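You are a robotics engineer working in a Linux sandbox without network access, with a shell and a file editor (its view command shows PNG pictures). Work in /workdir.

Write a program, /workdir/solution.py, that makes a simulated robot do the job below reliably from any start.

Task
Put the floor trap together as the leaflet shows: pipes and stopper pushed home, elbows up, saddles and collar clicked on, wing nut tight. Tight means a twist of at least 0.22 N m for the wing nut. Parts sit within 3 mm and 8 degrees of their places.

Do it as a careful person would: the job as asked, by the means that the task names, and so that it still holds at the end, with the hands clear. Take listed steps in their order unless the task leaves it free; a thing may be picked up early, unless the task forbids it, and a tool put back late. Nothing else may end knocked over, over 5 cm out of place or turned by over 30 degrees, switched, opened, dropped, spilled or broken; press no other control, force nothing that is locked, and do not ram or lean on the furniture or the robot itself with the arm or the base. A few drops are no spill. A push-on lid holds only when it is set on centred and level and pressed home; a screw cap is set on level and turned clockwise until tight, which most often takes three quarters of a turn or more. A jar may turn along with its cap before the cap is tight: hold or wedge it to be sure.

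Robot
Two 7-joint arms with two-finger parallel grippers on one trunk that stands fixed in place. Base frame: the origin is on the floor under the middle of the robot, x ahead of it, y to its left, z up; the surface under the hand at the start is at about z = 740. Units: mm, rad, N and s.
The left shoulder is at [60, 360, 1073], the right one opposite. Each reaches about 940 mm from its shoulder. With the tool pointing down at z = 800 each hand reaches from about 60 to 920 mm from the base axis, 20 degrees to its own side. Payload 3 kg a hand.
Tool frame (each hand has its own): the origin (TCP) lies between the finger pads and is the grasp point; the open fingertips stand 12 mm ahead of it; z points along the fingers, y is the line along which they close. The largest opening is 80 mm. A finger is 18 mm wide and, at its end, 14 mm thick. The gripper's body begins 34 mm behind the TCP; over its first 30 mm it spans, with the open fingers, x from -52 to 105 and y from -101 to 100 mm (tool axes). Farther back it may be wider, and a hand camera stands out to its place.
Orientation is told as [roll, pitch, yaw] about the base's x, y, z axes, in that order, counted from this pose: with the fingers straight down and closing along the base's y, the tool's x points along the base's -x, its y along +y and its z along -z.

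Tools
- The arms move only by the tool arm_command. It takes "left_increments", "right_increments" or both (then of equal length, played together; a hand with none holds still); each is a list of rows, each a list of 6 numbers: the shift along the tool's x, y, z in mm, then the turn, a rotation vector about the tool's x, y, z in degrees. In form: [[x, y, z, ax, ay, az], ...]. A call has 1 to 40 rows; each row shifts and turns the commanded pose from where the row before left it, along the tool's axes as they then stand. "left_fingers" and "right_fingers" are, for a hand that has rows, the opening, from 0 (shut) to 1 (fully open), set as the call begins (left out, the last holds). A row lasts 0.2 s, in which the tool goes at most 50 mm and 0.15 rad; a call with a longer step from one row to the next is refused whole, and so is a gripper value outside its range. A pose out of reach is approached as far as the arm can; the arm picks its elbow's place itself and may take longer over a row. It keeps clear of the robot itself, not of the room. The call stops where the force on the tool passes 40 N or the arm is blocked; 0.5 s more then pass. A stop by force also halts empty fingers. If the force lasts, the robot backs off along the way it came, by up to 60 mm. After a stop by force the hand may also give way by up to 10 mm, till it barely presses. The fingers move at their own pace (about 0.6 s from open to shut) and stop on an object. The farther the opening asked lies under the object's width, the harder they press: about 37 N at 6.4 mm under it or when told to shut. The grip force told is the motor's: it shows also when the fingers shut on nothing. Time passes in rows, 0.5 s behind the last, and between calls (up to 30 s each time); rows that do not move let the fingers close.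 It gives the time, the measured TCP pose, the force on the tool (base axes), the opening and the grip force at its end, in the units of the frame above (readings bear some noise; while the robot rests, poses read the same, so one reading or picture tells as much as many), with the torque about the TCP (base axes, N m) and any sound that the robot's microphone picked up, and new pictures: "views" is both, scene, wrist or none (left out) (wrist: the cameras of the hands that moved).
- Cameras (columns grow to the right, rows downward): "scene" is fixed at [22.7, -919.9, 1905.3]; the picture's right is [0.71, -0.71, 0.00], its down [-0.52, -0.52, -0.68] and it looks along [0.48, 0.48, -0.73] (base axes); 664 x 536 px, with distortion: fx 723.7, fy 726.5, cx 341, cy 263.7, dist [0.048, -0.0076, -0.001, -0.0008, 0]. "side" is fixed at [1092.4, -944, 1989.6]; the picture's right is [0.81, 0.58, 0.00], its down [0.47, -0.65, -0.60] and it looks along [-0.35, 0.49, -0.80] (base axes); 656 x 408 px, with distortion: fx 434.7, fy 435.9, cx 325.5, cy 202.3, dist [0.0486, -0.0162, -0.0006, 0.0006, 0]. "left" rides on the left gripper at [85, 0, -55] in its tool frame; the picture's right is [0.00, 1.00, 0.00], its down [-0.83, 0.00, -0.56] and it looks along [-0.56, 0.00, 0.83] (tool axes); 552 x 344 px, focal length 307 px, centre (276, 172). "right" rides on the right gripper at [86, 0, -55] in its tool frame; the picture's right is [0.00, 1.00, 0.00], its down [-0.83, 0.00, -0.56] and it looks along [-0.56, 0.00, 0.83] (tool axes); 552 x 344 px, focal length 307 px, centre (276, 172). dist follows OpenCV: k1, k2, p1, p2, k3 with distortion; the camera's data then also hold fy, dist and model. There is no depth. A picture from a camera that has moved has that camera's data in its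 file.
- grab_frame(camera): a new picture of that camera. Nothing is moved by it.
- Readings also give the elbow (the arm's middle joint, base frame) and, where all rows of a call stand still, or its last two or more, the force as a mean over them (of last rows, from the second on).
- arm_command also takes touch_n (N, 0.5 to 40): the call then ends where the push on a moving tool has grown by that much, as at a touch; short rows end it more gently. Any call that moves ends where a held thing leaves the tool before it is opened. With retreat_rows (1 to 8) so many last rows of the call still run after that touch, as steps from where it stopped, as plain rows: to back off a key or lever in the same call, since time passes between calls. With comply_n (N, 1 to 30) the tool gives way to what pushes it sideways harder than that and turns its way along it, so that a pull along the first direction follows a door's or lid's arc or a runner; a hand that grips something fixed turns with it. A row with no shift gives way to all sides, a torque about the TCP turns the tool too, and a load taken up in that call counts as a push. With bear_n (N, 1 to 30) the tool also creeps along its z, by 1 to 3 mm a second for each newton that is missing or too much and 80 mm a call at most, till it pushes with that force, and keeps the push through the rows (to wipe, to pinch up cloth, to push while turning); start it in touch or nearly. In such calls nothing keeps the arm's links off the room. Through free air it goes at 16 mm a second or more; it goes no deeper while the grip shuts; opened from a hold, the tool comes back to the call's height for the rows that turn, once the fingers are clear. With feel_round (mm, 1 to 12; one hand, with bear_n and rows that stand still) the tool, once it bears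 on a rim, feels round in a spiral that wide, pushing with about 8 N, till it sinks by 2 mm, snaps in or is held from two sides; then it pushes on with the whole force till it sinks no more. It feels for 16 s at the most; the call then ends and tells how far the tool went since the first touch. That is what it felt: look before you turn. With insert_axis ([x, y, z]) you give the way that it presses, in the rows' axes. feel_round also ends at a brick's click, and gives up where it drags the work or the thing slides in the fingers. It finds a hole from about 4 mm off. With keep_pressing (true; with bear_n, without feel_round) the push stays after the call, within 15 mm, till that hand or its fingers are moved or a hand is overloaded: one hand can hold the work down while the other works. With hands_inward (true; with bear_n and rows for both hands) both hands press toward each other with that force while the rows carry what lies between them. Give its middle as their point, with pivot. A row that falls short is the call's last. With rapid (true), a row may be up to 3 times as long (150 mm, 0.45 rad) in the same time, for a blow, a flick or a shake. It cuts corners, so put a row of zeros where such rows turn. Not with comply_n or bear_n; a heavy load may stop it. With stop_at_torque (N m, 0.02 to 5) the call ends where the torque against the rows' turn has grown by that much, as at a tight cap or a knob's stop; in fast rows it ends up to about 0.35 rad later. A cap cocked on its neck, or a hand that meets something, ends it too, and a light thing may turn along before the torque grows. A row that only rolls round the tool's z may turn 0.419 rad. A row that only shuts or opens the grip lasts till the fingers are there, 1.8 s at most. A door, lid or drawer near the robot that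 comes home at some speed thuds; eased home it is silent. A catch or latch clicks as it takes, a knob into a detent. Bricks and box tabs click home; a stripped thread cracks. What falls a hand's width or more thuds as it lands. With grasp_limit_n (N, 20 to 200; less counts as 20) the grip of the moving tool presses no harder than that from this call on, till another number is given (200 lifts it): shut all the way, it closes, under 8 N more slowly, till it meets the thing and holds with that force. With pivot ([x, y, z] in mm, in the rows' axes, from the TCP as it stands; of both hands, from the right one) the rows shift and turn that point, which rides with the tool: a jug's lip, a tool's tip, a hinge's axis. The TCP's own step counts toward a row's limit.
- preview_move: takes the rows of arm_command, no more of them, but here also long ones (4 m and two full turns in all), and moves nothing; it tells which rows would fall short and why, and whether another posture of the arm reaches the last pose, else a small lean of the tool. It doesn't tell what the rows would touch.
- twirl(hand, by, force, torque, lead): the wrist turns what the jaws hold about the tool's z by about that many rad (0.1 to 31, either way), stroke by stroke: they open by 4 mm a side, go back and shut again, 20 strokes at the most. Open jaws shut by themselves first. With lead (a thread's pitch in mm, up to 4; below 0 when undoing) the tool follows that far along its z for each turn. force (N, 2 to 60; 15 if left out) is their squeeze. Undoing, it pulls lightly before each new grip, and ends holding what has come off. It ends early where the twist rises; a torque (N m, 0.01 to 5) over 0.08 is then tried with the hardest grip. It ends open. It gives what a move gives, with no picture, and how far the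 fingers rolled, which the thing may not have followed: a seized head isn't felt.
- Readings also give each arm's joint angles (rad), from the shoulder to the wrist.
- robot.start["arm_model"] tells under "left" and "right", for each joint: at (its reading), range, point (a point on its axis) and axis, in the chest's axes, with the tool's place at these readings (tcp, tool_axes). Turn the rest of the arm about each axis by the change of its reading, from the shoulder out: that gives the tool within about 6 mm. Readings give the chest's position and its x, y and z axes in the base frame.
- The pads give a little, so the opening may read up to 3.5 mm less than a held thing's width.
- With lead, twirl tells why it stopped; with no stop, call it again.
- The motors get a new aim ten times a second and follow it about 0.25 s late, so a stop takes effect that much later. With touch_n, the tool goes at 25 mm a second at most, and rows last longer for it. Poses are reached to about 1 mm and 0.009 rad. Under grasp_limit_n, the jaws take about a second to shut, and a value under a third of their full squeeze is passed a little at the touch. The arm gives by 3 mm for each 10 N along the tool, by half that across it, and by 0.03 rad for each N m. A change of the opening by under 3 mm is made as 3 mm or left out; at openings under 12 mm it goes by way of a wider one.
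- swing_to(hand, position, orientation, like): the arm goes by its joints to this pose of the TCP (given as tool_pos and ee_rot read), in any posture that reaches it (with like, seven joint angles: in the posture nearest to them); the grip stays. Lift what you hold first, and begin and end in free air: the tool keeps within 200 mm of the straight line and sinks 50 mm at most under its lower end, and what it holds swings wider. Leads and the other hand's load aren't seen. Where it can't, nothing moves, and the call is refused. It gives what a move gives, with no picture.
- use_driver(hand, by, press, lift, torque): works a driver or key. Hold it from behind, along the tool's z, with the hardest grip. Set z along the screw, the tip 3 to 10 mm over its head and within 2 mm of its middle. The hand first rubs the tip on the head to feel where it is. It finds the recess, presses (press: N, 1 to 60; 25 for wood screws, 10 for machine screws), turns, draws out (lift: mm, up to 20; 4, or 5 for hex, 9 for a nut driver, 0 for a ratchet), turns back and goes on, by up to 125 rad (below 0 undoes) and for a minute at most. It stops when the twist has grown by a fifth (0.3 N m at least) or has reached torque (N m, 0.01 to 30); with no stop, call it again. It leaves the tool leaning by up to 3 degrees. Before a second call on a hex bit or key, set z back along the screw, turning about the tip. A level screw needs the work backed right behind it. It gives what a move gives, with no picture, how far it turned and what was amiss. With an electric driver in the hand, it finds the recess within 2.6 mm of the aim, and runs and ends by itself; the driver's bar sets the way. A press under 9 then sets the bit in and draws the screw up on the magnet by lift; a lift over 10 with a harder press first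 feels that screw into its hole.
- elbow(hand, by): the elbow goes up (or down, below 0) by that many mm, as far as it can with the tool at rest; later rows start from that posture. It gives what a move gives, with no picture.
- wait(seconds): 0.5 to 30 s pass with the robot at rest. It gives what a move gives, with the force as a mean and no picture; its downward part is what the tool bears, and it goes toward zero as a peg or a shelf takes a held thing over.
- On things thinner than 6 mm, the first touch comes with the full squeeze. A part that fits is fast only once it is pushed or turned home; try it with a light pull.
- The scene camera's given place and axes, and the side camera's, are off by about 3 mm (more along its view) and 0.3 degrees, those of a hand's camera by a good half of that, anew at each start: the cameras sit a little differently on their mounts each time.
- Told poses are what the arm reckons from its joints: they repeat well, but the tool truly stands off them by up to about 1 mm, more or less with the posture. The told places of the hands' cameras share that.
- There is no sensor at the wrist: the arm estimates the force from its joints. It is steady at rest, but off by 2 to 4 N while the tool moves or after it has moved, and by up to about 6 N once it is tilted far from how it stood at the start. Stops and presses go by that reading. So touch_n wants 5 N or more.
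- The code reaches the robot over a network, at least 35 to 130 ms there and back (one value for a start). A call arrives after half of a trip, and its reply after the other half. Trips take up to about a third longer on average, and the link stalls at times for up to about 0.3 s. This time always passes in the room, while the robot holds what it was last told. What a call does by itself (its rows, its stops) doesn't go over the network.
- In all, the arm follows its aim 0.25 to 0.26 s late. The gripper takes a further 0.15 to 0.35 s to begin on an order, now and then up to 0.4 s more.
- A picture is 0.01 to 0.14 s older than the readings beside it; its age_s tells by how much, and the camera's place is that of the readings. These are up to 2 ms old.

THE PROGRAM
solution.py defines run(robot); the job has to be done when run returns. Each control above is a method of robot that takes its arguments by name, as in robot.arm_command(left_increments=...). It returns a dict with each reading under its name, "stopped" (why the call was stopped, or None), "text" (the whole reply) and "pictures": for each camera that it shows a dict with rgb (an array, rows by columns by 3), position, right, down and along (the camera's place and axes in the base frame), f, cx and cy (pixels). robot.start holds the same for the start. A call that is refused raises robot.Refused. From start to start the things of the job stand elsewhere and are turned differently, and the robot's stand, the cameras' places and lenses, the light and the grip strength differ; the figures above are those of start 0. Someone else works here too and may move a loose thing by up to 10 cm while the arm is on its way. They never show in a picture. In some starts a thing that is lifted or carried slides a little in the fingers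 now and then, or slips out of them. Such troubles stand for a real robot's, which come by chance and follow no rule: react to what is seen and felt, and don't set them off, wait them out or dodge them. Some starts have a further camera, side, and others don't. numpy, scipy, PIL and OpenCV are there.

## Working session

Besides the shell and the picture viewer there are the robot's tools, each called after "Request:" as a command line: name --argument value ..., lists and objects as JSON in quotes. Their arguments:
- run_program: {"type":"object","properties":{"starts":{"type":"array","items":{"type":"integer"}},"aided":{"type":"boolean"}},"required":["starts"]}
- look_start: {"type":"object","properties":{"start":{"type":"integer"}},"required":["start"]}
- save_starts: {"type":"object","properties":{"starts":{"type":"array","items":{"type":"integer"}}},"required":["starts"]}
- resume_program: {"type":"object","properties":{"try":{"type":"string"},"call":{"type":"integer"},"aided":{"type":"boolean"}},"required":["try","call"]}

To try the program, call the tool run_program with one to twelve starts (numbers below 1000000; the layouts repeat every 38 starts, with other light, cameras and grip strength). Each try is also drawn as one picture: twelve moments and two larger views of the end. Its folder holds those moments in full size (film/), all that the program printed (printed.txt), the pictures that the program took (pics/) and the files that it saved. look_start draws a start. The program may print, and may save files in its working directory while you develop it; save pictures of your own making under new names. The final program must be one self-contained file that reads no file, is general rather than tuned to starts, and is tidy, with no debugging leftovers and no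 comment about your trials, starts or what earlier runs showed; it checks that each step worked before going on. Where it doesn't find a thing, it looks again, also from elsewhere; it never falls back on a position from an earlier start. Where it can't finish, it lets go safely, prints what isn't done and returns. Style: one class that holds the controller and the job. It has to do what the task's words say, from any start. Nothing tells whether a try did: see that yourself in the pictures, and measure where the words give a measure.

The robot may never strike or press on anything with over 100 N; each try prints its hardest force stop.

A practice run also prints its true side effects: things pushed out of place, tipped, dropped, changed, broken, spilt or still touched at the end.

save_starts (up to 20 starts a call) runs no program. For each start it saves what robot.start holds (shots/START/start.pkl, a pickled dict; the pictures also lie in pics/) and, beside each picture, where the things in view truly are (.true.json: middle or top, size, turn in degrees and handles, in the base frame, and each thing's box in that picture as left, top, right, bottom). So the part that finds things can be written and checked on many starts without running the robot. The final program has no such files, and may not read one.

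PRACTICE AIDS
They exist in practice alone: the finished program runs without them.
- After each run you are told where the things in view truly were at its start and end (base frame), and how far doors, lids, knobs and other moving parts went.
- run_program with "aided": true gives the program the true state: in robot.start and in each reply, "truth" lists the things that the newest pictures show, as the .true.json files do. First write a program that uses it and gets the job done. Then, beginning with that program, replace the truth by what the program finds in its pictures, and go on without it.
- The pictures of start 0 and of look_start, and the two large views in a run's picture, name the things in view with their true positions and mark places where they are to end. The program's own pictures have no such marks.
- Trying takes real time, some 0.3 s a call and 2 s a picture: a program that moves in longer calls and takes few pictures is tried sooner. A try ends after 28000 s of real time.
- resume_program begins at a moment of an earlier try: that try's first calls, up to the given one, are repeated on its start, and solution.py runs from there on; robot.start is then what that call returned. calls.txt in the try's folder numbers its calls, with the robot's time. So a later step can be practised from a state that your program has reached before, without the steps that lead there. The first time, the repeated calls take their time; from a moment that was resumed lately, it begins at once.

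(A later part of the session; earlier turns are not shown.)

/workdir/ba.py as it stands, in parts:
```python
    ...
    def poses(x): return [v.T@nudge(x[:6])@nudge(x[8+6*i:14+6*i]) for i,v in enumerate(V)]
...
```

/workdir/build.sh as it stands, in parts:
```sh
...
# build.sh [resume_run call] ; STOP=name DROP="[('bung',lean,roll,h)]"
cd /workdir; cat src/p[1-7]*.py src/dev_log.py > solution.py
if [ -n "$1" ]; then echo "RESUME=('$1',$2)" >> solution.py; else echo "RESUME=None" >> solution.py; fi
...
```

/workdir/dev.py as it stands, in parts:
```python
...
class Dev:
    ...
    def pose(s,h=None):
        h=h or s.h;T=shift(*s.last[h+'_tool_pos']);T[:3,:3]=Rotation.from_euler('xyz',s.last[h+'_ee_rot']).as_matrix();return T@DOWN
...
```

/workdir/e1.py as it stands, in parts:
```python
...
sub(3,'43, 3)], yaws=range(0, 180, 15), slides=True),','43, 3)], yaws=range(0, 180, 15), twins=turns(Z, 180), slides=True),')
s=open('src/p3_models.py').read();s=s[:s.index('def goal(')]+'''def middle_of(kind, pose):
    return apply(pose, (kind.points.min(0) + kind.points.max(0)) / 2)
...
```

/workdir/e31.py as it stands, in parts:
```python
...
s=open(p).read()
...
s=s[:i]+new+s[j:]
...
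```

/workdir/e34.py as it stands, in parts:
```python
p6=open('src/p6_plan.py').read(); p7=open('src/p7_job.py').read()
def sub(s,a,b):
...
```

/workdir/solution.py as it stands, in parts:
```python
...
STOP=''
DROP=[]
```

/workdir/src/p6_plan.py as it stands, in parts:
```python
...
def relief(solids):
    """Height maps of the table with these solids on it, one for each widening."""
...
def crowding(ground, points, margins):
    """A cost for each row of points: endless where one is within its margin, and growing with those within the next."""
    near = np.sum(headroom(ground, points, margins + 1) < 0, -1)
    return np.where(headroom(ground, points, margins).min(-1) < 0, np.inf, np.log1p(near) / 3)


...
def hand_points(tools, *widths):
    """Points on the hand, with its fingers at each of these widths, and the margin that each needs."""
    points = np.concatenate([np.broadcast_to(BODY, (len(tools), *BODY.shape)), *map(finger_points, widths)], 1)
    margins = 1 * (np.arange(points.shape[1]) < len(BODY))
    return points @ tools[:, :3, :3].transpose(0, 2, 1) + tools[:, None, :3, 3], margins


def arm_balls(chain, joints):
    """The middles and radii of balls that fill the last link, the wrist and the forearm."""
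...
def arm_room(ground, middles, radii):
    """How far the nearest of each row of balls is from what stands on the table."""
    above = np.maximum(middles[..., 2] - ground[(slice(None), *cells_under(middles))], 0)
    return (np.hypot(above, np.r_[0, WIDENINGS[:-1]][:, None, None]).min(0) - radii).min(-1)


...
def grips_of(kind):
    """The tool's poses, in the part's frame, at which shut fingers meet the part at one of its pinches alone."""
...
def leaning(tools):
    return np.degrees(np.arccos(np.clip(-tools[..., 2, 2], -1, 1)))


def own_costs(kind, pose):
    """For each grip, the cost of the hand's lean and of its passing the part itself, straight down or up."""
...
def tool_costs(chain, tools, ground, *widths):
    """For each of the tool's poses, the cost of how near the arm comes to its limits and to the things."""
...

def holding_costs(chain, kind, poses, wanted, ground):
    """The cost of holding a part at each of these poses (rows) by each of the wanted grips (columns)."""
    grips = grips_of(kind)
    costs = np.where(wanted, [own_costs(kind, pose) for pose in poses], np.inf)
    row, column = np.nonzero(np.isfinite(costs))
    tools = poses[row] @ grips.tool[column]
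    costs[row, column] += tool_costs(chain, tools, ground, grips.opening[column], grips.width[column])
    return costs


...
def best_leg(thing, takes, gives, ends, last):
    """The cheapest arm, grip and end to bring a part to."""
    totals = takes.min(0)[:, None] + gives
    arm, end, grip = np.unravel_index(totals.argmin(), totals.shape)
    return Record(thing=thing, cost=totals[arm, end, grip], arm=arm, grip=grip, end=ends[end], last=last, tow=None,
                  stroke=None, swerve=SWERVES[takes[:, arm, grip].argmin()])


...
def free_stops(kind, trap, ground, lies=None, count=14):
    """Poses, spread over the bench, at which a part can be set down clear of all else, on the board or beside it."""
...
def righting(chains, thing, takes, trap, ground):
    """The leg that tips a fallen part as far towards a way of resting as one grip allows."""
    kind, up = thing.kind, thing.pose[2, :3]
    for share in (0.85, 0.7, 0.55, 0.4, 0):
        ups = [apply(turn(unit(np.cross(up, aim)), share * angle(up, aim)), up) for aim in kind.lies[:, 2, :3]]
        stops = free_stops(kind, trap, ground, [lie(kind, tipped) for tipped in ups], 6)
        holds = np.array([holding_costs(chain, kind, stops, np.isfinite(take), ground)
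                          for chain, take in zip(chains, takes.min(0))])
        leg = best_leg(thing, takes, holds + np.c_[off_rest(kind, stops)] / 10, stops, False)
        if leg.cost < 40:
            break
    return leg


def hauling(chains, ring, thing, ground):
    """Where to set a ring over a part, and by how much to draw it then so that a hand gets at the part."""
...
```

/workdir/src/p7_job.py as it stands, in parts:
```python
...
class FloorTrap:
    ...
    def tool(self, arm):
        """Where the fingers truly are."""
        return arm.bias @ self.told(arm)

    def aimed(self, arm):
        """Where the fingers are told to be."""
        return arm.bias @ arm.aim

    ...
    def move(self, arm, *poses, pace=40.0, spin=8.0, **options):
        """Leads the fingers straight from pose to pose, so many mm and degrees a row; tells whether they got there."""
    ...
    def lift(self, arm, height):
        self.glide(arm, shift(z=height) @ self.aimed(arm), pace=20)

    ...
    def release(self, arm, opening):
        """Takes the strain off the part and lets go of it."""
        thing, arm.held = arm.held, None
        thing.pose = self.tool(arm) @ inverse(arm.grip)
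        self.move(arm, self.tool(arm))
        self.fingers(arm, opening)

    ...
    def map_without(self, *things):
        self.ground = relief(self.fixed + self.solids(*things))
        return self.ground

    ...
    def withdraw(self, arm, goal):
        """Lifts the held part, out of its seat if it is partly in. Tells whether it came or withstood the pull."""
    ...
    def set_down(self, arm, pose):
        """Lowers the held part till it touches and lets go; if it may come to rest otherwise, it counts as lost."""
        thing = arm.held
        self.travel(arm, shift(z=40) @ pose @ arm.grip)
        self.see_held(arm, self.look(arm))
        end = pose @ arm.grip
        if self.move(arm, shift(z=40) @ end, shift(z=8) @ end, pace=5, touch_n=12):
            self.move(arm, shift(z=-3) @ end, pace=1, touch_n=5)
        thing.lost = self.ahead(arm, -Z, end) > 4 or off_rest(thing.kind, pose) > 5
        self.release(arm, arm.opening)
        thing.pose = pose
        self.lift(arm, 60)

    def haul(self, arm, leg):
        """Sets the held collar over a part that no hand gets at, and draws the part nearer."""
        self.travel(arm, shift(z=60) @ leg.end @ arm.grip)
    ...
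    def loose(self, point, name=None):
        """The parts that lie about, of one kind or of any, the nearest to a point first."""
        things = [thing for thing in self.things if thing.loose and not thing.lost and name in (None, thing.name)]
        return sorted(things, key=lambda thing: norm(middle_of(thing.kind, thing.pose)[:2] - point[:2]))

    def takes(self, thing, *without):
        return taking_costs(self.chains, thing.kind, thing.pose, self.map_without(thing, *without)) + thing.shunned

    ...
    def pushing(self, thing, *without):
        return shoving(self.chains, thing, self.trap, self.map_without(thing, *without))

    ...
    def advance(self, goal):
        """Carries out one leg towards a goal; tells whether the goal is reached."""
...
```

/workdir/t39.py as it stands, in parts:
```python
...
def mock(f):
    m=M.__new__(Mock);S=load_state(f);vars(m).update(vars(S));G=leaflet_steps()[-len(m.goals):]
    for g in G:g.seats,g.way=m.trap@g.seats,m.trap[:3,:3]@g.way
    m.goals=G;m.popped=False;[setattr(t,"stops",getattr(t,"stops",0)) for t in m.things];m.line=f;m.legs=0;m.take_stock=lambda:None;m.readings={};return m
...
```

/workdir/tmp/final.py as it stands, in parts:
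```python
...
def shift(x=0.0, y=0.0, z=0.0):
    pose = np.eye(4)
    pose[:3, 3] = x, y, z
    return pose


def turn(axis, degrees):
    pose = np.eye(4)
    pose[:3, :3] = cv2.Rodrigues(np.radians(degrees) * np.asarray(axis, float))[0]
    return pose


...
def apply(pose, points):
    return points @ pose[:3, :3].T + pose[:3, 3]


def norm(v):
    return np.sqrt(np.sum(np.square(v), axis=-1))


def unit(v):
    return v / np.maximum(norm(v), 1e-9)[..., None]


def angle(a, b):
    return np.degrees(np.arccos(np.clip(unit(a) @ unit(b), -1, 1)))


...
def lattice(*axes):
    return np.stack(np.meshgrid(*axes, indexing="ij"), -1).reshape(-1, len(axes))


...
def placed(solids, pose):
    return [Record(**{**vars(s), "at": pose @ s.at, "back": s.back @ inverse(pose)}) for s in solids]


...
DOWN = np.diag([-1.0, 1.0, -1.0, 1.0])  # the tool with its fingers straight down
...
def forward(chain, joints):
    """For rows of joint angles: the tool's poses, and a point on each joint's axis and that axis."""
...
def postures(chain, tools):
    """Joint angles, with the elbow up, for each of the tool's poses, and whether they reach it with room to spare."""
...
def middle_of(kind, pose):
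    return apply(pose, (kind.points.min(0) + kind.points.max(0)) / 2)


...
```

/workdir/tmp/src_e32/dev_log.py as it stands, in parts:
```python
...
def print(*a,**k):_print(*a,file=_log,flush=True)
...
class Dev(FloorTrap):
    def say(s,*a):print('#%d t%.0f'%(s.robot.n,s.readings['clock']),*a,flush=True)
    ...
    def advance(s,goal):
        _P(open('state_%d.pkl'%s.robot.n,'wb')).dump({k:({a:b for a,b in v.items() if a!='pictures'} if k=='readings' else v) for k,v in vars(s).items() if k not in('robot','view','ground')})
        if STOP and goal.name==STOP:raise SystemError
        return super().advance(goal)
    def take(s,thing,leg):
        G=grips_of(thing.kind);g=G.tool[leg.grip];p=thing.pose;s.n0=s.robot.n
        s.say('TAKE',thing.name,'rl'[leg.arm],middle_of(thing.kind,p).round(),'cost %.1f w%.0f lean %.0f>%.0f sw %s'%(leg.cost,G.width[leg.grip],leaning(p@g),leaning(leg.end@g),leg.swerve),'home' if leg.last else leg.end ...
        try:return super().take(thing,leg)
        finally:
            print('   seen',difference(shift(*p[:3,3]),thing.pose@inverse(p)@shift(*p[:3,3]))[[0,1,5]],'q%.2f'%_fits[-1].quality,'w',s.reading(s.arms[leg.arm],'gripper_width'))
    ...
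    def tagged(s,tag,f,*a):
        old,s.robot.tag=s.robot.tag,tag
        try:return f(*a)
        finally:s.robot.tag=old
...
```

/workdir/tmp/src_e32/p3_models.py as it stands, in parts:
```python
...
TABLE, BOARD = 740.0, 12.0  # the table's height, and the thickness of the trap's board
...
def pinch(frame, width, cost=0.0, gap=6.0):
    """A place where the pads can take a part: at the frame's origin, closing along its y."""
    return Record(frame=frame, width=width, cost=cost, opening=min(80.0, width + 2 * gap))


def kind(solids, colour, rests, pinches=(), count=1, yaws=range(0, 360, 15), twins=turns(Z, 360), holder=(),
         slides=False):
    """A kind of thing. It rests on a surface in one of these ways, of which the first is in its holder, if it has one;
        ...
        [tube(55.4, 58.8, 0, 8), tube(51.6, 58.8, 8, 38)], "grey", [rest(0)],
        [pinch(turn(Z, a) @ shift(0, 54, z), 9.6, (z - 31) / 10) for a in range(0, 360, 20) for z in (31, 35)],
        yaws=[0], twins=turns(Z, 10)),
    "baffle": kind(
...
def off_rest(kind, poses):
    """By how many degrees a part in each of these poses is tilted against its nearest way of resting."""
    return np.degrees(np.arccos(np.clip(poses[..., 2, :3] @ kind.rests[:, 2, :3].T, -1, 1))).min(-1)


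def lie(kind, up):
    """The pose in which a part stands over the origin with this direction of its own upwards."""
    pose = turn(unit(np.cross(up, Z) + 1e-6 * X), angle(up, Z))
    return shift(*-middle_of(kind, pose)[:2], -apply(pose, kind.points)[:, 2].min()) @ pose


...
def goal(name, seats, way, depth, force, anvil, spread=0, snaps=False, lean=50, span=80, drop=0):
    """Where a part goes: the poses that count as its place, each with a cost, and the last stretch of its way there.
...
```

View /workdir/runs/056_start151/film.png

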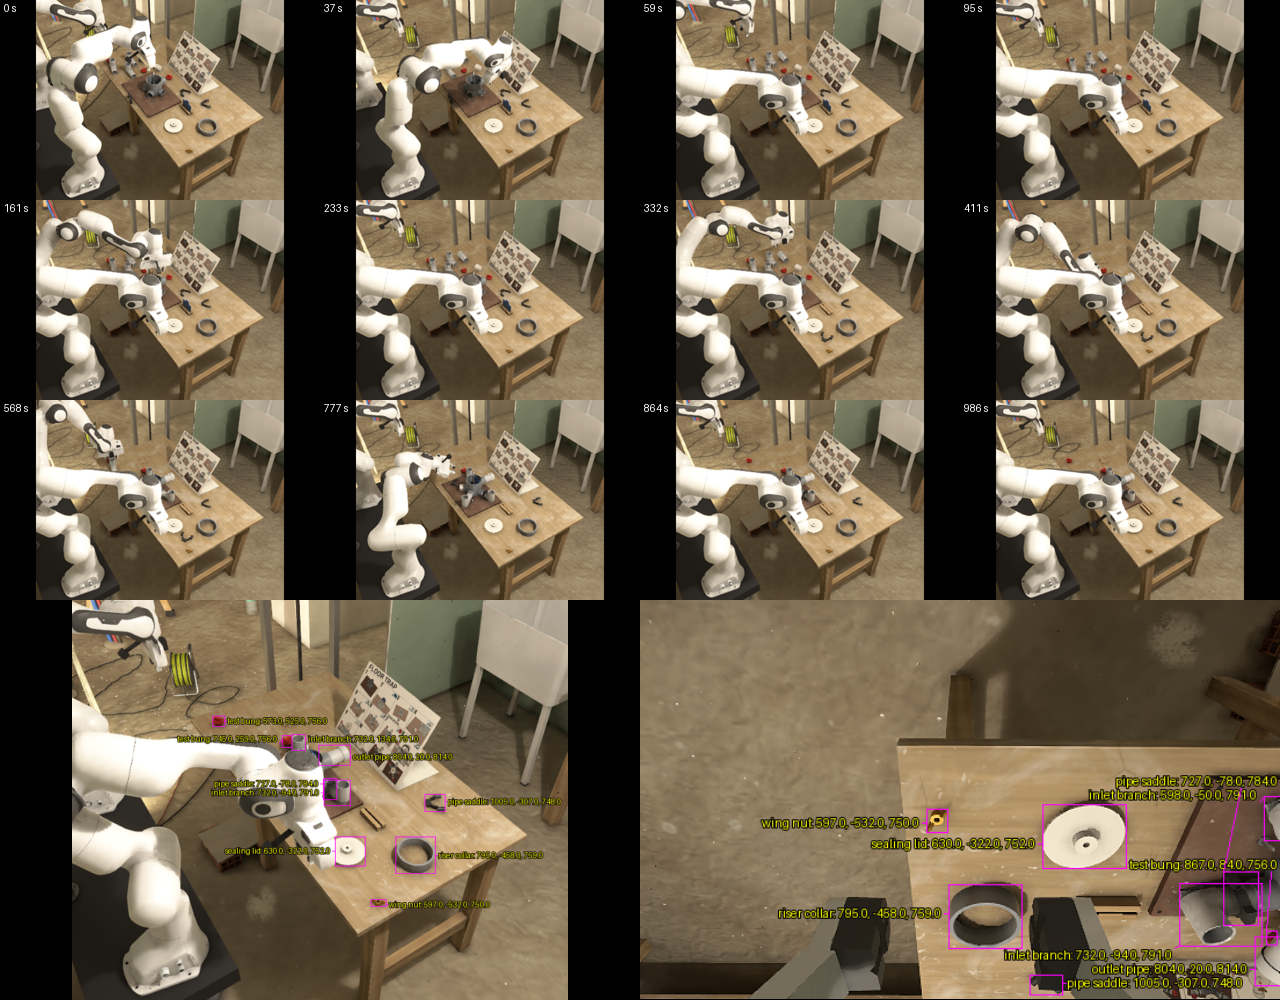

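```bash
cd /workdir && cat t42.py; cat src/p2_arm.py; cat > t65.py <<'EOF'
from t42 import *
m=mock('056_start151/state_473.pkl');th=m.loose(np.array([1005,-307]),'saddle')[0];print(middle_of(th.kind,th.pose),th.pose[:3,:3].round(2))
k=th.kind;g=grips_of(k);ground=m.map_without(th)
tools=th.pose@g.tool;own=own_costs(k,th.pose);ch=m.chains[0]
d=norm(tools[:, :3] @ (0, 0, -207, 1) - ch.points[0])
cr=crowding(ground,*hand_points(tools,g.opening,g.width))
ok=np.isfinite(own)&np.isfinite(cr)
for i in np.flatnonzero(ok)[np.argsort(d[ok])][:6]:print('grip',i,'d %.0f lean %.0f w %.0f'%(d[i],leaning(tools[i]),g.width[i]),tools[i][:3,2].round(2))
col=m.loose(m.trap[:3,3],'collar')[0];ground=m.map_without(col,th)
tow=hauling(m.chains,col.kind,th,ground);print('haul',tow.cost)
points, middle = apply(th.pose, k.points), middle_of(k, th.pose)
spots = lattice(*[np.arange(-28, 29, 2.0)] * 2, [0]) + (*middle[:2], points[:, 2].min() + 5)
spots = spots[norm((points[::3] - spots[:, None])[..., :2]).max(1) < 48];print(len(spots),spots.min(0),spots.max(0))
ring=col.kind;G=grips_of(ring);e=shift(*spots[spots[:,0].argmin()]);tools=e@G.tool;own=own_costs(ring,e)
around=np.maximum(ground, relief(placed(k.solids, th.pose)))
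d=norm(tools[:, :3] @ (0, 0, -207, 1) - ch.points[0]);cr=crowding(around,*hand_points(tools,G.opening,G.width));ok=np.isfinite(own)&np.isfinite(cr)
for i in np.flatnonzero(ok)[np.argsort(d[ok])][:6]:print('ring',i,'d %.0f lean %.0f'%(d[i],leaning(tools[i])),tools[i][:3,3].round(),tools[i][:3,2].round(2),holding_costs(ch,ring,e[None],True,around)[0,i])
print(m.pushing(th).cost)
EOF
export OMP_NUM_THREADS=1; python3 t65.py
```

```text
# t42.py kind n [pose index list]: mock recovery of fallen parts, from real states of runs 027
from t39 import *
import io,contextlib,re,copy
from scipy.spatial import ConvexHull
ST=pickle.load(open('tmp/stable.pkl','rb'));HULL={}
def hull(n):
    if n not in HULL:
        k=KINDS[n];lo,hi=k.points.min(0),k.points.max(0);P=np.random.default_rng(0).uniform(lo,hi,(60000,3));com=P[distance(k.solids,P)<0].mean(0)
        Q=outline(k.solids,1000*Z,2)[0]-com;HULL[n]=Q[ConvexHull(Q).vertices]
    return HULL[n]
def topple(n,pose):
    k=KINDS[n];Q=hull(n);u=u0=pose[2,:3];rng=np.random.default_rng(0)
    for s in np.geomspace(.03,.002,400):
        T=unit(u+s*rng.standard_normal((12,3)));T[0]=u;u=T[(-T@Q.T).max(1).argmin()]
    if angle(u,u0)<4:return pose
    floor=apply(pose,k.points)[:,2].min();mid=middle_of(k,pose);R=pose@turn(unit(np.cross(u,u0)),angle(u,u0))
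    R=shift(*(mid-middle_of(k,R))[:2],floor-apply(R,k.points)[:,2].min())@R;tw=R@k.twins;return tw[off_rest(k,tw).argmin()]
def set_down(self,arm,pose):
    arm.held.pose=topple(arm.held.name,pose);self.line+='[t%.0f]'%off_rest(arm.held.kind,arm.held.pose) if arm.held.pose is not pose else '';arm.held=None
Mock.set_down=set_down
def states(name):
    out=[]
    for d in sorted(glob.glob('runs/044_*')):
        for m in re.finditer(r'#(\d+) t\d+ TAKE %s .*home'%name,open(d+'/log.txt').read()):
            if glob.glob(d+'/state_%s.pkl'%m[1]):out.append(d[5:]+'/state_%s.pkl'%m[1])
    return out
def case(name,u,seed):
    rng=np.random.default_rng(seed);S=states(name);m=mock(S[rng.integers(len(S))]);g=m.goals[0];k=g.kind;m.fixed0=m.fixed
    th=m.last if m.last is not None and m.last.name==name and m.last.loose else m.loose(g.seats[0,:3,3],name)[0];ground=m.map_without(th)
    for _ in range(500):
        p=th.pose[:3,3]+rng.uniform(0,1)*(g.seats[0,:3,3]-th.pose[:3,3])+rng.normal(0,40,3)
        P=shift(p[0],p[1],TABLE)@turn(Z,rng.uniform(0,360))@lie(k,u);pts=apply(P,k.points);e=inset(KINDS['trap'].solids[0],m.trap,pts)
        if e.min()>0:P=shift(z=BOARD)@P;pts=apply(P,k.points)
        elif e.max()>0:continue
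        if headroom(ground,pts,0).min()>-1.6 and inset(BENCH,m.trap,pts).min()>0:break
    tw=P@k.twins;th.pose=tw[off_rest(k,tw).argmin()];m.line+=' @%s'%(inverse(m.trap)@P)[:2,3].round().astype(int);m.th=th;return m
if __name__=='__main__':
    name,n=sys.argv[1],int(sys.argv[2]);V=len(sys.argv)>4
    for i in eval(sys.argv[3]):
        u=ST[name][i][0];ok=0;t0=time.time()
        for seed in range(n):
            m=case(name,u,seed)
            try:
                for _ in range(8):
                    if m.advance(m.goals[0]):ok+=1;break
                else:m.line+=' LOOP'
                if V or 'LOOP' in m.line:print('   ',seed,m.line[4:260])
            except Impasse as e:print('   ',seed,m.line[4:200],'IMPASSE')
        print(name,u.round(2),'%d/%d'%(ok,n),'t%.0f'%(time.time()-t0),flush=True)


# ---------------------------------------------------------------- the arm and the hand

DOWN = np.diag([-1.0, 1.0, -1.0, 1.0])  # the tool with its fingers straight down
PAD = 4.0  # the middle of the pads lies this far ahead of the TCP
CAMERA = shift(85, 0, -55) @ turn(Y, -34.2) @ turn(Z, 90)  # the hand's camera in the tool's frame, as designed


def arm_chain(start, hand):
    model, chest = start["arm_model"][hand], np.eye(4)
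    chest[:3, :3], chest[:3, 3] = np.transpose(start["chest axes"]), start["chest position"]
    tool = shift(*model["tcp"])
    tool[:3, :3] = Rotation.from_matrix(np.transpose(model["tool_axes"])).as_matrix()
    return Record(at=np.array(model["at"]), limits=np.array(model["range"]), tool=chest @ tool,
                  points=apply(chest, np.array(model["point"])), axes=unit(np.array(model["axis"])) @ chest[:3, :3].T)


def forward(chain, joints):
    """For rows of joint angles: the tool's poses, and a point on each joint's axis and that axis."""
    count = len(joints)
    vectors = (joints - chain.at)[:, :, None] * chain.axes
    turns = Rotation.from_rotvec(vectors.reshape(-1, 3)).as_matrix().reshape(count, 7, 3, 3)
    steps = np.tile(np.eye(4), (count, 7, 1, 1))
    steps[..., :3, :3], steps[..., :3, 3] = turns, chain.points - np.einsum("nkij,kj->nki", turns, chain.points)
    for k in range(1, 7):
        steps[:, k] = steps[:, k - 1] @ steps[:, k]
    points = np.einsum("nkij,kj->nki", steps[..., :3, :3], chain.points) + steps[..., :3, 3]
    return steps[:, 6] @ chain.tool, points, np.einsum("nkij,kj->nki", steps[..., :3, :3], chain.axes)


def postures(chain, tools):
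    """Joint angles, with the elbow up, for each of the tool's poses, and whether they reach it with room to spare."""
    tools = np.asarray(tools)
    joints = np.tile([0.0, 0.5, 0.0, 1.7, 0.0, 0.9, 0.0], (len(tools), 1))
    away = tools[:, :3, 3] - 150 * tools[:, :3, 2] - chain.points[0]
    joints[:, 0] = np.arctan2(away[:, 1], away[:, 0]) * np.sign(chain.axes[0, 2])
    straighten = np.array([0, 0, 1.0, 0, 0.3, 0, 0])
    for step in range(16):
        now, points, axes = forward(chain, joints)
        twist = Rotation.from_matrix(tools[:, :3, :3] @ now[:, :3, :3].transpose(0, 2, 1))
        if step == 0:
            quaternion = twist.as_quat()
            joints[:, 6] = 2 * np.arctan2(np.sum(quaternion[:, :3] * axes[:, 6], 1), quaternion[:, 3])
            continue
        error = np.c_[(tools[:, :3, 3] - now[:, :3, 3]) / 300, twist.as_rotvec()]
        jacobian = np.concatenate([np.cross(axes, now[:, None, :3, 3] - points) / 300, axes], 2)
        pull = straighten * 0.02 * 0.6 ** step
        damping = pull + (0.02 * 0.6 ** step + 0.1 * norm(error) ** 2)[:, None]
        normal = jacobian @ jacobian.transpose(0, 2, 1) + damping[:, None] * np.eye(7)
        joints += np.linalg.solve(normal, jacobian @ error[..., None] - (pull * joints)[..., None])[..., 0]
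        joints[:, 3] = np.maximum(joints[:, 3], 0.53)
    middle = chain.limits[6].mean()
    joints[:, 6] = (joints[:, 6] - middle + np.pi) % (2 * np.pi) - np.pi + middle
    spare = np.minimum(joints - chain.limits[:, 0], chain.limits[:, 1] - joints).min(1)
    return joints, (norm(error) < 3e-3) & (spare > 0.1) & (joints[:, 3] > 0.58)
[1005.64 -306.84  747.74] [[ 0.02 -0.49 -0.87]
 [-0.01 -0.87  0.49]
 [-1.    0.   -0.02]]
grip 704 d 847 lean 41 w 16 [ 0.57 -0.33 -0.75]
grip 702 d 857 lean 36 w 16 [ 0.51 -0.29 -0.81]
grip 700 d 867 lean 31 w 16 [ 0.45 -0.26 -0.86]
grip 699 d 879 lean 26 w 16 [ 0.38 -0.22 -0.9 ]
grip 698 d 879 lean 26 w 16 [ 0.38 -0.22 -0.9 ]
grip 697 d 892 lean 21 w 16 [ 0.31 -0.18 -0.93]
haul inf
50 [1005.64 -320.84  744.99] [1021.64 -304.84  744.99]
ring 135 d 792 lean 50 [ 984. -259.  783.] [ 0.72  0.26 -0.64] inf
ring 622 d 793 lean 50 [ 984. -359.  783.] [ 0.72 -0.26 -0.64] inf
ring 99 d 793 lean 50 [ 984. -259.  779.] [ 0.72  0.26 -0.64] inf
ring 586 d 794 lean 50 [ 984. -359.  779.] [ 0.72 -0.26 -0.64] inf
ring 694 d 800 lean 50 [1003. -363.  783.] [ 0.77 -0.   -0.64] inf
ring 658 d 800 lean 50 [1003. -363.  779.] [ 0.77 -0.   -0.64] inf
inf
```

```bash
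cd /workdir && cat >> t65.py <<'EOF'
print(ch.limits.round(2).tolist())
idx=np.flatnonzero(ok)[np.argsort(d[ok])][:16]
J,R=postures(ch,tools[idx]);room=arm_room(around,*arm_balls(ch,J))
for i,j,r,ro in zip(idx,J,R,room):print(i,'d %.0f'%d[i],j.round(2),r,'room %.0f'%ro,'err %.1f'%norm(forward(ch,j[None])[0][0,:3,3]-tools[i][:3,3]))
EOF
export OMP_NUM_THREADS=1; python3 t65.py | tail -17
```

```text
[[-2.86, 2.86], [-1.73, 1.73], [-2.86, 2.86], [0.1, 3.04], [-2.86, 2.86], [-0.58, 3.12], [-3.65, 2.08]]
135 d 792 [ 0.02  1.66  0.38  0.53  0.05  0.28 -3.71] False room 0 err 87.0
622 d 793 [ 0.13  1.64 -0.49  0.53 -0.09  0.34 -2.36] False room -3 err 69.0
99 d 793 [ 0.05  1.74  0.39  0.53  0.05  0.33 -3.71] False room -31 err 173.9
586 d 794 [ 0.13  1.65 -0.49  0.53 -0.09  0.34 -2.36] False room -3 err 70.4
694 d 800 [-0.    1.76  0.    0.53  0.    0.3  -3.15] False room -52 err 206.6
658 d 800 [-0.    1.76  0.    0.53  0.    0.3  -3.15] False room -56 err 207.2
207 d 803 [-0.08  1.62  0.56  0.53  0.25  0.53  1.99] False room 41 err 65.9
171 d 803 [-0.08  1.63  0.56  0.53  0.25  0.53  1.98] False room 38 err 67.6
550 d 811 [ 0.21  1.61 -0.56  0.53 -0.29  0.64 -1.87] False room 11 err 68.2
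514 d 811 [ 0.22  1.62 -0.57  0.53 -0.29  0.63 -1.87] False room 10 err 69.4
621 d 812 [ 0.06  1.7  -0.29  0.53 -0.08  0.58  0.59] False room -35 err 197.4
620 d 812 [ 0.06  1.7  -0.29  0.53 -0.08  0.58 -2.55] False room -35 err 197.4
137 d 812 [ 0.07  1.71  0.21  0.53  0.05  0.54 -3.56] False room -40 err 202.8
136 d 812 [ 0.07  1.71  0.21  0.53  0.05  0.54 -0.42] False room -40 err 202.8
585 d 812 [ 0.06  1.71 -0.3   0.53 -0.08  0.58  0.6 ] False room -39 err 199.0
584 d 812 [ 0.06  1.71 -0.3   0.53 -0.08  0.58 -2.54] False room -39 err 198.9
```

```bash
cd /workdir && cp -r src tmp/src_056 && cat > e35.py <<'EOF'
F={n:open('src/'+n).read() for n in ('p3_models.py','p6_plan.py','p7_job.py')}
def sub(n,a,b):
    assert F[n].count(a)==1,(a,F[n].count(a)); F[n]=F[n].replace(a,b)
sub('p3_models.py','''        [pinch(turn(Z, a) @ shift(0, 54, z), 9.6, (z - 31) / 10) for a in range(0, 360, 20) for z in (31, 35)],
''','''        [pinch(turn(Z, a) @ shift(0, 54, z), 9.6, cost) for a in range(0, 360, 20)
         for z, cost in ((31, 0), (35, 0.4), (7, 5))],
''')
sub('p6_plan.py','''        ups = [apply(turn(unit(np.cross(up, aim)), share * angle(up, aim)), up) for aim in kind.lies[:, 2, :3]]
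''','''        ups = [apply(turn(unit(np.cross(up, aim) + 1e-6 * Y), share * angle(up, aim)), up)
               for aim in kind.lies[:, 2, :3]]
''')
for n in F: open('src/'+n,'w').write(F[n])
EOF
python3 e35.py; cat > t66.py <<'EOF'
from t42 import *
m=mock('056_start152/state_905.pkl');th=next(t for t in m.things if t.name=='collar');k=th.kind
th.pose=shift(808,-495,TABLE)@lie(k,-Z);th.lost=False;print(th.pose.round(2),[g.name for g in m.goals])
G=grips_of(k);takes=m.takes(th);T=takes.min(0);print(len(G.tool),np.isfinite(T).sum(1))
for arm in (0,1):
  ok=np.flatnonzero(np.isfinite(T[arm]));L=leaning(th.pose@G.tool[ok]);print(arm,{int(round(l)):round(float(T[arm][ok][abs(L-l)<1].min()),1) for l in np.unique(L.round())})
up=-Z
for deg in (153,126,120,115,99):
    u=apply(turn(Y,deg),up);stops=free_stops(k,m.trap,m.ground,[lie(k,u)],6);ch=m.chains[0];ok=np.flatnonzero(np.isfinite(T[0]))
    tools=(stops[:,None]@G.tool[ok]).reshape(-1,4,4);w=np.tile(G.opening[ok],len(stops));c=np.where(leaning(tools)<85,tool_costs(ch,tools,m.ground,w),np.inf)
    own=own_costs(k,stops[0])[ok]
    print(deg,len(stops),'min lean %.0f'%leaning(tools).min(),'free',np.isfinite(c).sum(),c.min().round(1),'own',np.isfinite(own).sum())
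EOF
export OMP_NUM_THREADS=1; python3 t66.py; sed -n 1,30p t39.py
```

```text
[[   1.      0.      0.    807.96]
 [   0.     -1.     -0.   -495.  ]
 [   0.      0.     -1.    778.  ]
 [   0.      0.      0.      1.  ]] ['collar', 'lid', 'nut']
1944 [168   0]
0 {0: 5.5, 10: 5.5, 20: 5.8, 30: 6.3, 40: 7.3, 50: 8.5}
1 {}
153 72 min lean 103 free 0 inf own 0
126 72 min lean 76 free 0 inf own 0
120 72 min lean 70 free 0 inf own 0
115 72 min lean 65 free 16 0.1 own 0
99 72 min lean 49 free 281 0.0 own 0
from t10 import *
from lab import _U
def mock(f):
    m=M.__new__(Mock);S=load_state(f);vars(m).update(vars(S));G=leaflet_steps()[-len(m.goals):]
    for g in G:g.seats,g.way=m.trap@g.seats,m.trap[:3,:3]@g.way
    m.goals=G;m.popped=False;[setattr(t,"stops",getattr(t,"stops",0)) for t in m.things];m.line=f;m.legs=0;m.take_stock=lambda:None;m.readings={};return m
if __name__=='__main__':
    m=mock('025_start30/state_98.pkl');print(m.things[0].pose[:3,3]-m.trap[:3,3],heading(m.things[0].pose[:3,1]))
    th=min((t for t in m.things if t.name=='saddle'),key=lambda t:norm(t.pose[:2,3]-m.trap[:2,3]-(175,0)));col=m.loose(m.trap[:3,3],'collar')[0];ring=col.kind
    diag(m,'take',th.kind,th.pose[None],m.map_without(th))
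    others=m.loose(middle_of(th.kind,th.pose))[1:4];print([(o.name,o.pose[:2,3].round()) for o in others])
    for wo in [[]]+[[o] for o in others]+[others]:
        t0=time.time();tow=hauling(m.chains,ring,th,m.map_without(col,th,*wo));print([o.name for o in wo],tow.cost,getattr(tow,'haul',None),time.time()-t0)
    ground=m.map_without(col,th,*others);points,middle=apply(th.pose,th.kind.points),middle_of(th.kind,th.pose)
    spots=lattice(*[np.arange(-28,29,2.0)]*2,[0])+(*middle[:2],points[:,2].min()+5);spots=spots[norm((points-spots[:,None])[...,:2]).max(1)<48];print(len(spots),spots.min(0),spots.max(0))
    for length in (150,115,80):
      for haul in length*turns(Z,15)[:,:3,0]:
        track=np.vstack([ring.points[::4]+share*haul for share in np.linspace(0,1,8)]);h=headroom(ground,track+spots[:,None],0).min(1)
        if h.max()>0:
            print(haul.round(),h.max(),(h>0).sum(),taking_costs(m.chains,th.kind,shift(*.9*haul)@th.pose,ground).min())
            c=spots[h>0];diag(m,'   ',ring,shift(*c[np.argmax(c@haul)])@turns(Z,20)[:1],ground)
```

```bash
cd /workdir && cat > e36.py <<'EOF'
F={n:open('src/'+n).read() for n in ('p3_models.py','p6_plan.py','p7_job.py','dev_log.py')}
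def sub(n,a,b):
    assert F[n].count(a)==1,(a,F[n].count(a)); F[n]=F[n].replace(a,b)
sub('p6_plan.py','''def holding_costs(chain, kind, poses, wanted, ground):
    """The cost of holding a part at each of these poses (rows) by each of the wanted grips (columns)."""
    grips = grips_of(kind)
    costs = np.where(wanted, [own_costs(kind, pose) for pose in poses], np.inf)
''','''def holding_costs(chain, kind, poses, wanted, ground, beneath=np.inf):
    """The cost of holding a part at each of these poses (rows) by each of the wanted grips (columns). A grip that
    puts the hand beneath the part costs so much."""
    grips = grips_of(kind)
    costs = np.minimum([own_costs(kind, pose) for pose in poses], beneath)
    costs = np.where(wanted & (poses[:, 2] @ grips.tool[:, :, 2].T < -0.07), costs, np.inf)
''')
sub('p6_plan.py','''np.isfinite(take), ground)
                          for chain, take in zip(chains, takes.min(0))])
        leg = best_leg(thing, takes, holds + np.c_[off_rest''','''np.isfinite(take), ground, 20)
                          for chain, take in zip(chains, takes.min(0))])
        leg = best_leg(thing, takes, holds + np.c_[off_rest''')
sub('p6_plan.py','(0.85, 0.7, 0.55, 0.4, 0)','(0.85, 0.7, 0.64, 0.55, 0.4, 0)')
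sub('p7_job.py','''        self.release(arm, arm.opening)
        thing.pose = pose
        self.lift(arm, 60)
''','''        self.release(arm, arm.opening)
        thing.pose = pose
        if off_rest(thing.kind, pose) > 5:
            self.move(arm, self.aimed(arm) @ shift(z=-25), self.aimed(arm) @ shift(z=-90), pace=5, touch_n=12)
        self.lift(arm, 60)
''')
sub('dev_log.py','''        if STOP and goal.name==STOP:raise SystemError
''','''        if STOP and goal.name==STOP:raise SystemError
        if DROP and DROP[0]==(goal.name,'flip'):
            DROP.pop(0);th=s.loose(s.trap[:3,3],goal.name)[0];k=th.kind;L,R=k.lies,k.rests;k.lies=k.rests=np.array([lie(k,-Z)])
            leg=righting(s.chains,th,s.takes(th),s.trap,s.ground);k.lies,k.rests=L,R;s.say('DROP flip',leaning(leg.end@DOWN))
            if s.take(th,leg):s.withdraw(s.arms[leg.arm],goal);s.tagged('flip',s.set_down,s.arms[leg.arm],leg.end)
            return False
''')
for n in F: open('src/'+n,'w').write(F[n])
EOF
python3 e36.py; cat > t66.py <<'EOF'
from t42 import *
for f,p in (('056_start152/state_905.pkl',(808,-495)),('056_start152/state_905.pkl',(900,-380)),('056_start152/state_905.pkl',(560,300))):
  m=mock(f);th=next(t for t in m.things if t.name=='collar');k=th.kind
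  th.pose=shift(*p,TABLE)@lie(k,-Z);th.lost=False;t0=time.time()
  try:
    for _ in range(6):
        if m.advance(m.goals[0]):break
  except Impasse:m.line+=' IMPASSE'
  print(m.line,'t%.0f'%(time.time()-t0))
EOF
export OMP_NUM_THREADS=1; python3 t66.py; grep "TAKE collar" runs/056_start157/log.txt runs/056_start148/log.txt | cut -c1-160
```

```text
056_start152/state_905.pkl col:r33(29>85)[t0] col:r3(20>19)h4.9 t17
056_start152/state_905.pkl col:r33(30>85)[t0] col:r3(20>19)h4.8 t16
056_start152/state_905.pkl col:r33(30>85)[t0] col:r3(20>19)h4.8 t16
runs/056_start157/log.txt:#603 t1158 TAKE collar r [ 854. -434.  759.] cost 2.7 w10 lean 20>20 sw [0. 0. 0.] home
runs/056_start148/log.txt:#612 t1112 TAKE collar r [ 848. -402.  759.] cost 2.8 w10 lean 20>20 sw [0. 0. 0.] home
```

```bash
cd /workdir && sed -i 's/self.move(arm, self.aimed(arm) @ shift(z=-25), self.aimed(arm) @ shift(z=-90), pace=5, touch_n=12)/self.move(arm, self.aimed(arm) @ shift(z=-90), pace=5, touch_n=12)/' src/p7_job.py && grep -n "shift(z=-90)" src/p7_job.py; ls runs/056_start148/state_612.pkl && DROP="[('collar','flip')]" STOP=lid ./build.sh 056_start148 612 && tail -4 solution.py; sed -n 610,614p runs/056_start148/calls.txt | cut -c1-150
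```

```text
399:            self.move(arm, self.aimed(arm) @ shift(z=-90), pace=5, touch_n=12)
runs/056_start148/state_612.pkl
RESUME=('056_start148',612)
POP=0
STOP='lid'
DROP=[('collar','flip')]
610 1111.8 s arm_command
611 1111.9 s grab_frame
612 1116.8 s arm_command
613 1121.0 s arm_command
614 1122.2 s swing_to
```

Request:
resume_program --try "056_start148" --call 611

```text
start 148: the program ran to its end; ended at 1235 s after 40 calls; force stops 0; side effects: none; picture: runs/057_start148/film.png
truly, at the start (base frame, mm): test bung middle [669.0, 236.0, 756.0], turned 14.0 degrees; test bung middle [816.0, 92.0, 756.0], turned -165.0 degrees; test bung middle [536.0, 210.0, 756.0], turned 15.0 degrees; siphon baffle middle [731.0, -305.0, 787.0], turned -90.0 degrees; sealing lid middle [611.0, -538.0, 752.0], turned -93.0 degrees; inlet branch middle [510.0, 371.0, 777.0], turned 160.0 degrees; pipe saddle middle [706.0, -423.0, 748.0], turned 158.0 degrees; inlet branch middle [608.0, 369.0, 777.0], turned -176.0 degrees; pipe saddle middle [603.0, -328.0, 748.0], turned -168.0 degrees; inlet branch middle [683.0, 348.0, 777.0], turned 177.0 degrees; pipe saddle middle [811.0, -54.0, 748.0], turned -156.0 degrees; blanking stopper middle [786.0, 191.0, 763.0], turned -154.0 degrees; outlet pipe middle [768.0, 345.0, 772.0], turned -180.0 degrees; riser collar middle [847.0, -403.0, 759.0], turned -61.0 degrees; wing nut middle [549.0, -427.0, 750.0], turned -168.0 degrees
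truly, at the end (base frame, mm): test bung middle [694.0, 118.0, 832.0], turned 89.0 degrees; test bung middle [696.0, -181.0, 831.0], turned -90.0 degrees; test bung middle [518.0, -121.0, 832.0], turned -90.0 degrees; siphon baffle middle [669.0, -30.0, 830.0], turned 90.0 degrees; sealing lid middle [611.0, -538.0, 752.0], turned -93.0 degrees; inlet branch middle [548.0, -100.0, 791.0], turned -54.0 degrees; pipe saddle middle [677.0, 68.0, 784.0], turned 72.0 degrees; inlet branch middle [682.0, 83.0, 791.0], turned 162.0 degrees; pipe saddle middle [677.0, -128.0, 784.0], turned -72.0 degrees; inlet branch middle [684.0, -146.0, 790.0], turned 19.0 degrees; pipe saddle middle [562.0, -91.0, 784.0], turned -144.0 degrees; blanking stopper middle [580.0, 17.0, 777.0], turned -126.0 degrees; outlet pipe middle [754.0, -30.0, 814.0], turned 90.0 degrees; riser collar middle [580.0, 335.0, 798.0], turned 5.0 degrees; wing nut middle [549.0, -427.0, 750.0], turned -168.0 degrees
```

```bash
cd /workdir && cut -c1-200 runs/057_start148/log.txt; ls runs/057_start148/*.jpg
```

```text
#612 t1114 DROP flip 72.0
#612 t1114 TAKE collar r [ 848. -402.  759.] cost 31.2 w10 lean 0>72 sw [0. 0. 0.] [580. 378. 796.]
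   grab keys ['stopped', 'text', 'taken', 'pictures']
   seen [0.  0.3 0. ] q0.51 w 5.8
   #623 flip r [658.  176.5 941.4] F[ 1 -3 -2] T0.14 w5.8  
   #624 flip r [528.7 338.9 856.8] F[ 2 -4 -3] T0.14 w5.8  
   #625 flip r [529.8 339.2 858.7] F[ 1 -4 -3] T-0.05 w5.8  
   #626 flip r [529.4 338.9 829.5] F[ 2 -4 -2] T0.13 w5.8  
   held [ 1.5  0.2 -0.  -0.9 -0.  -0.5] q 0.38/234 0.48/237
   #628 flip r [530.1 338.5 796.1] F[ 2 -4 -2] T0.11 w5.8  
   #629 flip r [529.7 339.  787.3] F[ 2 -4 -1] T0.07 w5.8 row 11 (right): F changed by as much as was asked; the commanded pose now lies on the row's line, as far along 
   #630 flip r [529.9 339.1 787.8] F[ 2 -4 -1] T0.07 w5.8  
   #631 flip r [529.7 339.  787.5] F[ 2 -5 -2] T0.05 w21.8  
   #632 flip r [530.8 253.2 815.9] F[ 2 -3 -2] T0.09 w21.8  
   #633 flip r [531.7 253.7 875.7] F[ 1 -5 -3] T-0.01 w21.8  
#650 t1196 search collar 4 0.88[581 335 798][0. 1. 0.]
#650 t1196 seek collar [581. 335. 798.] tilt 90
Stopping: no grip leads the collar to its place.
Not done: collar, lid, nut
#652 t1234 end pics 7 cpu 101
runs/057_start148/d0621_take_collar.jpg
runs/057_start148/d0627_held_collar.jpg
```

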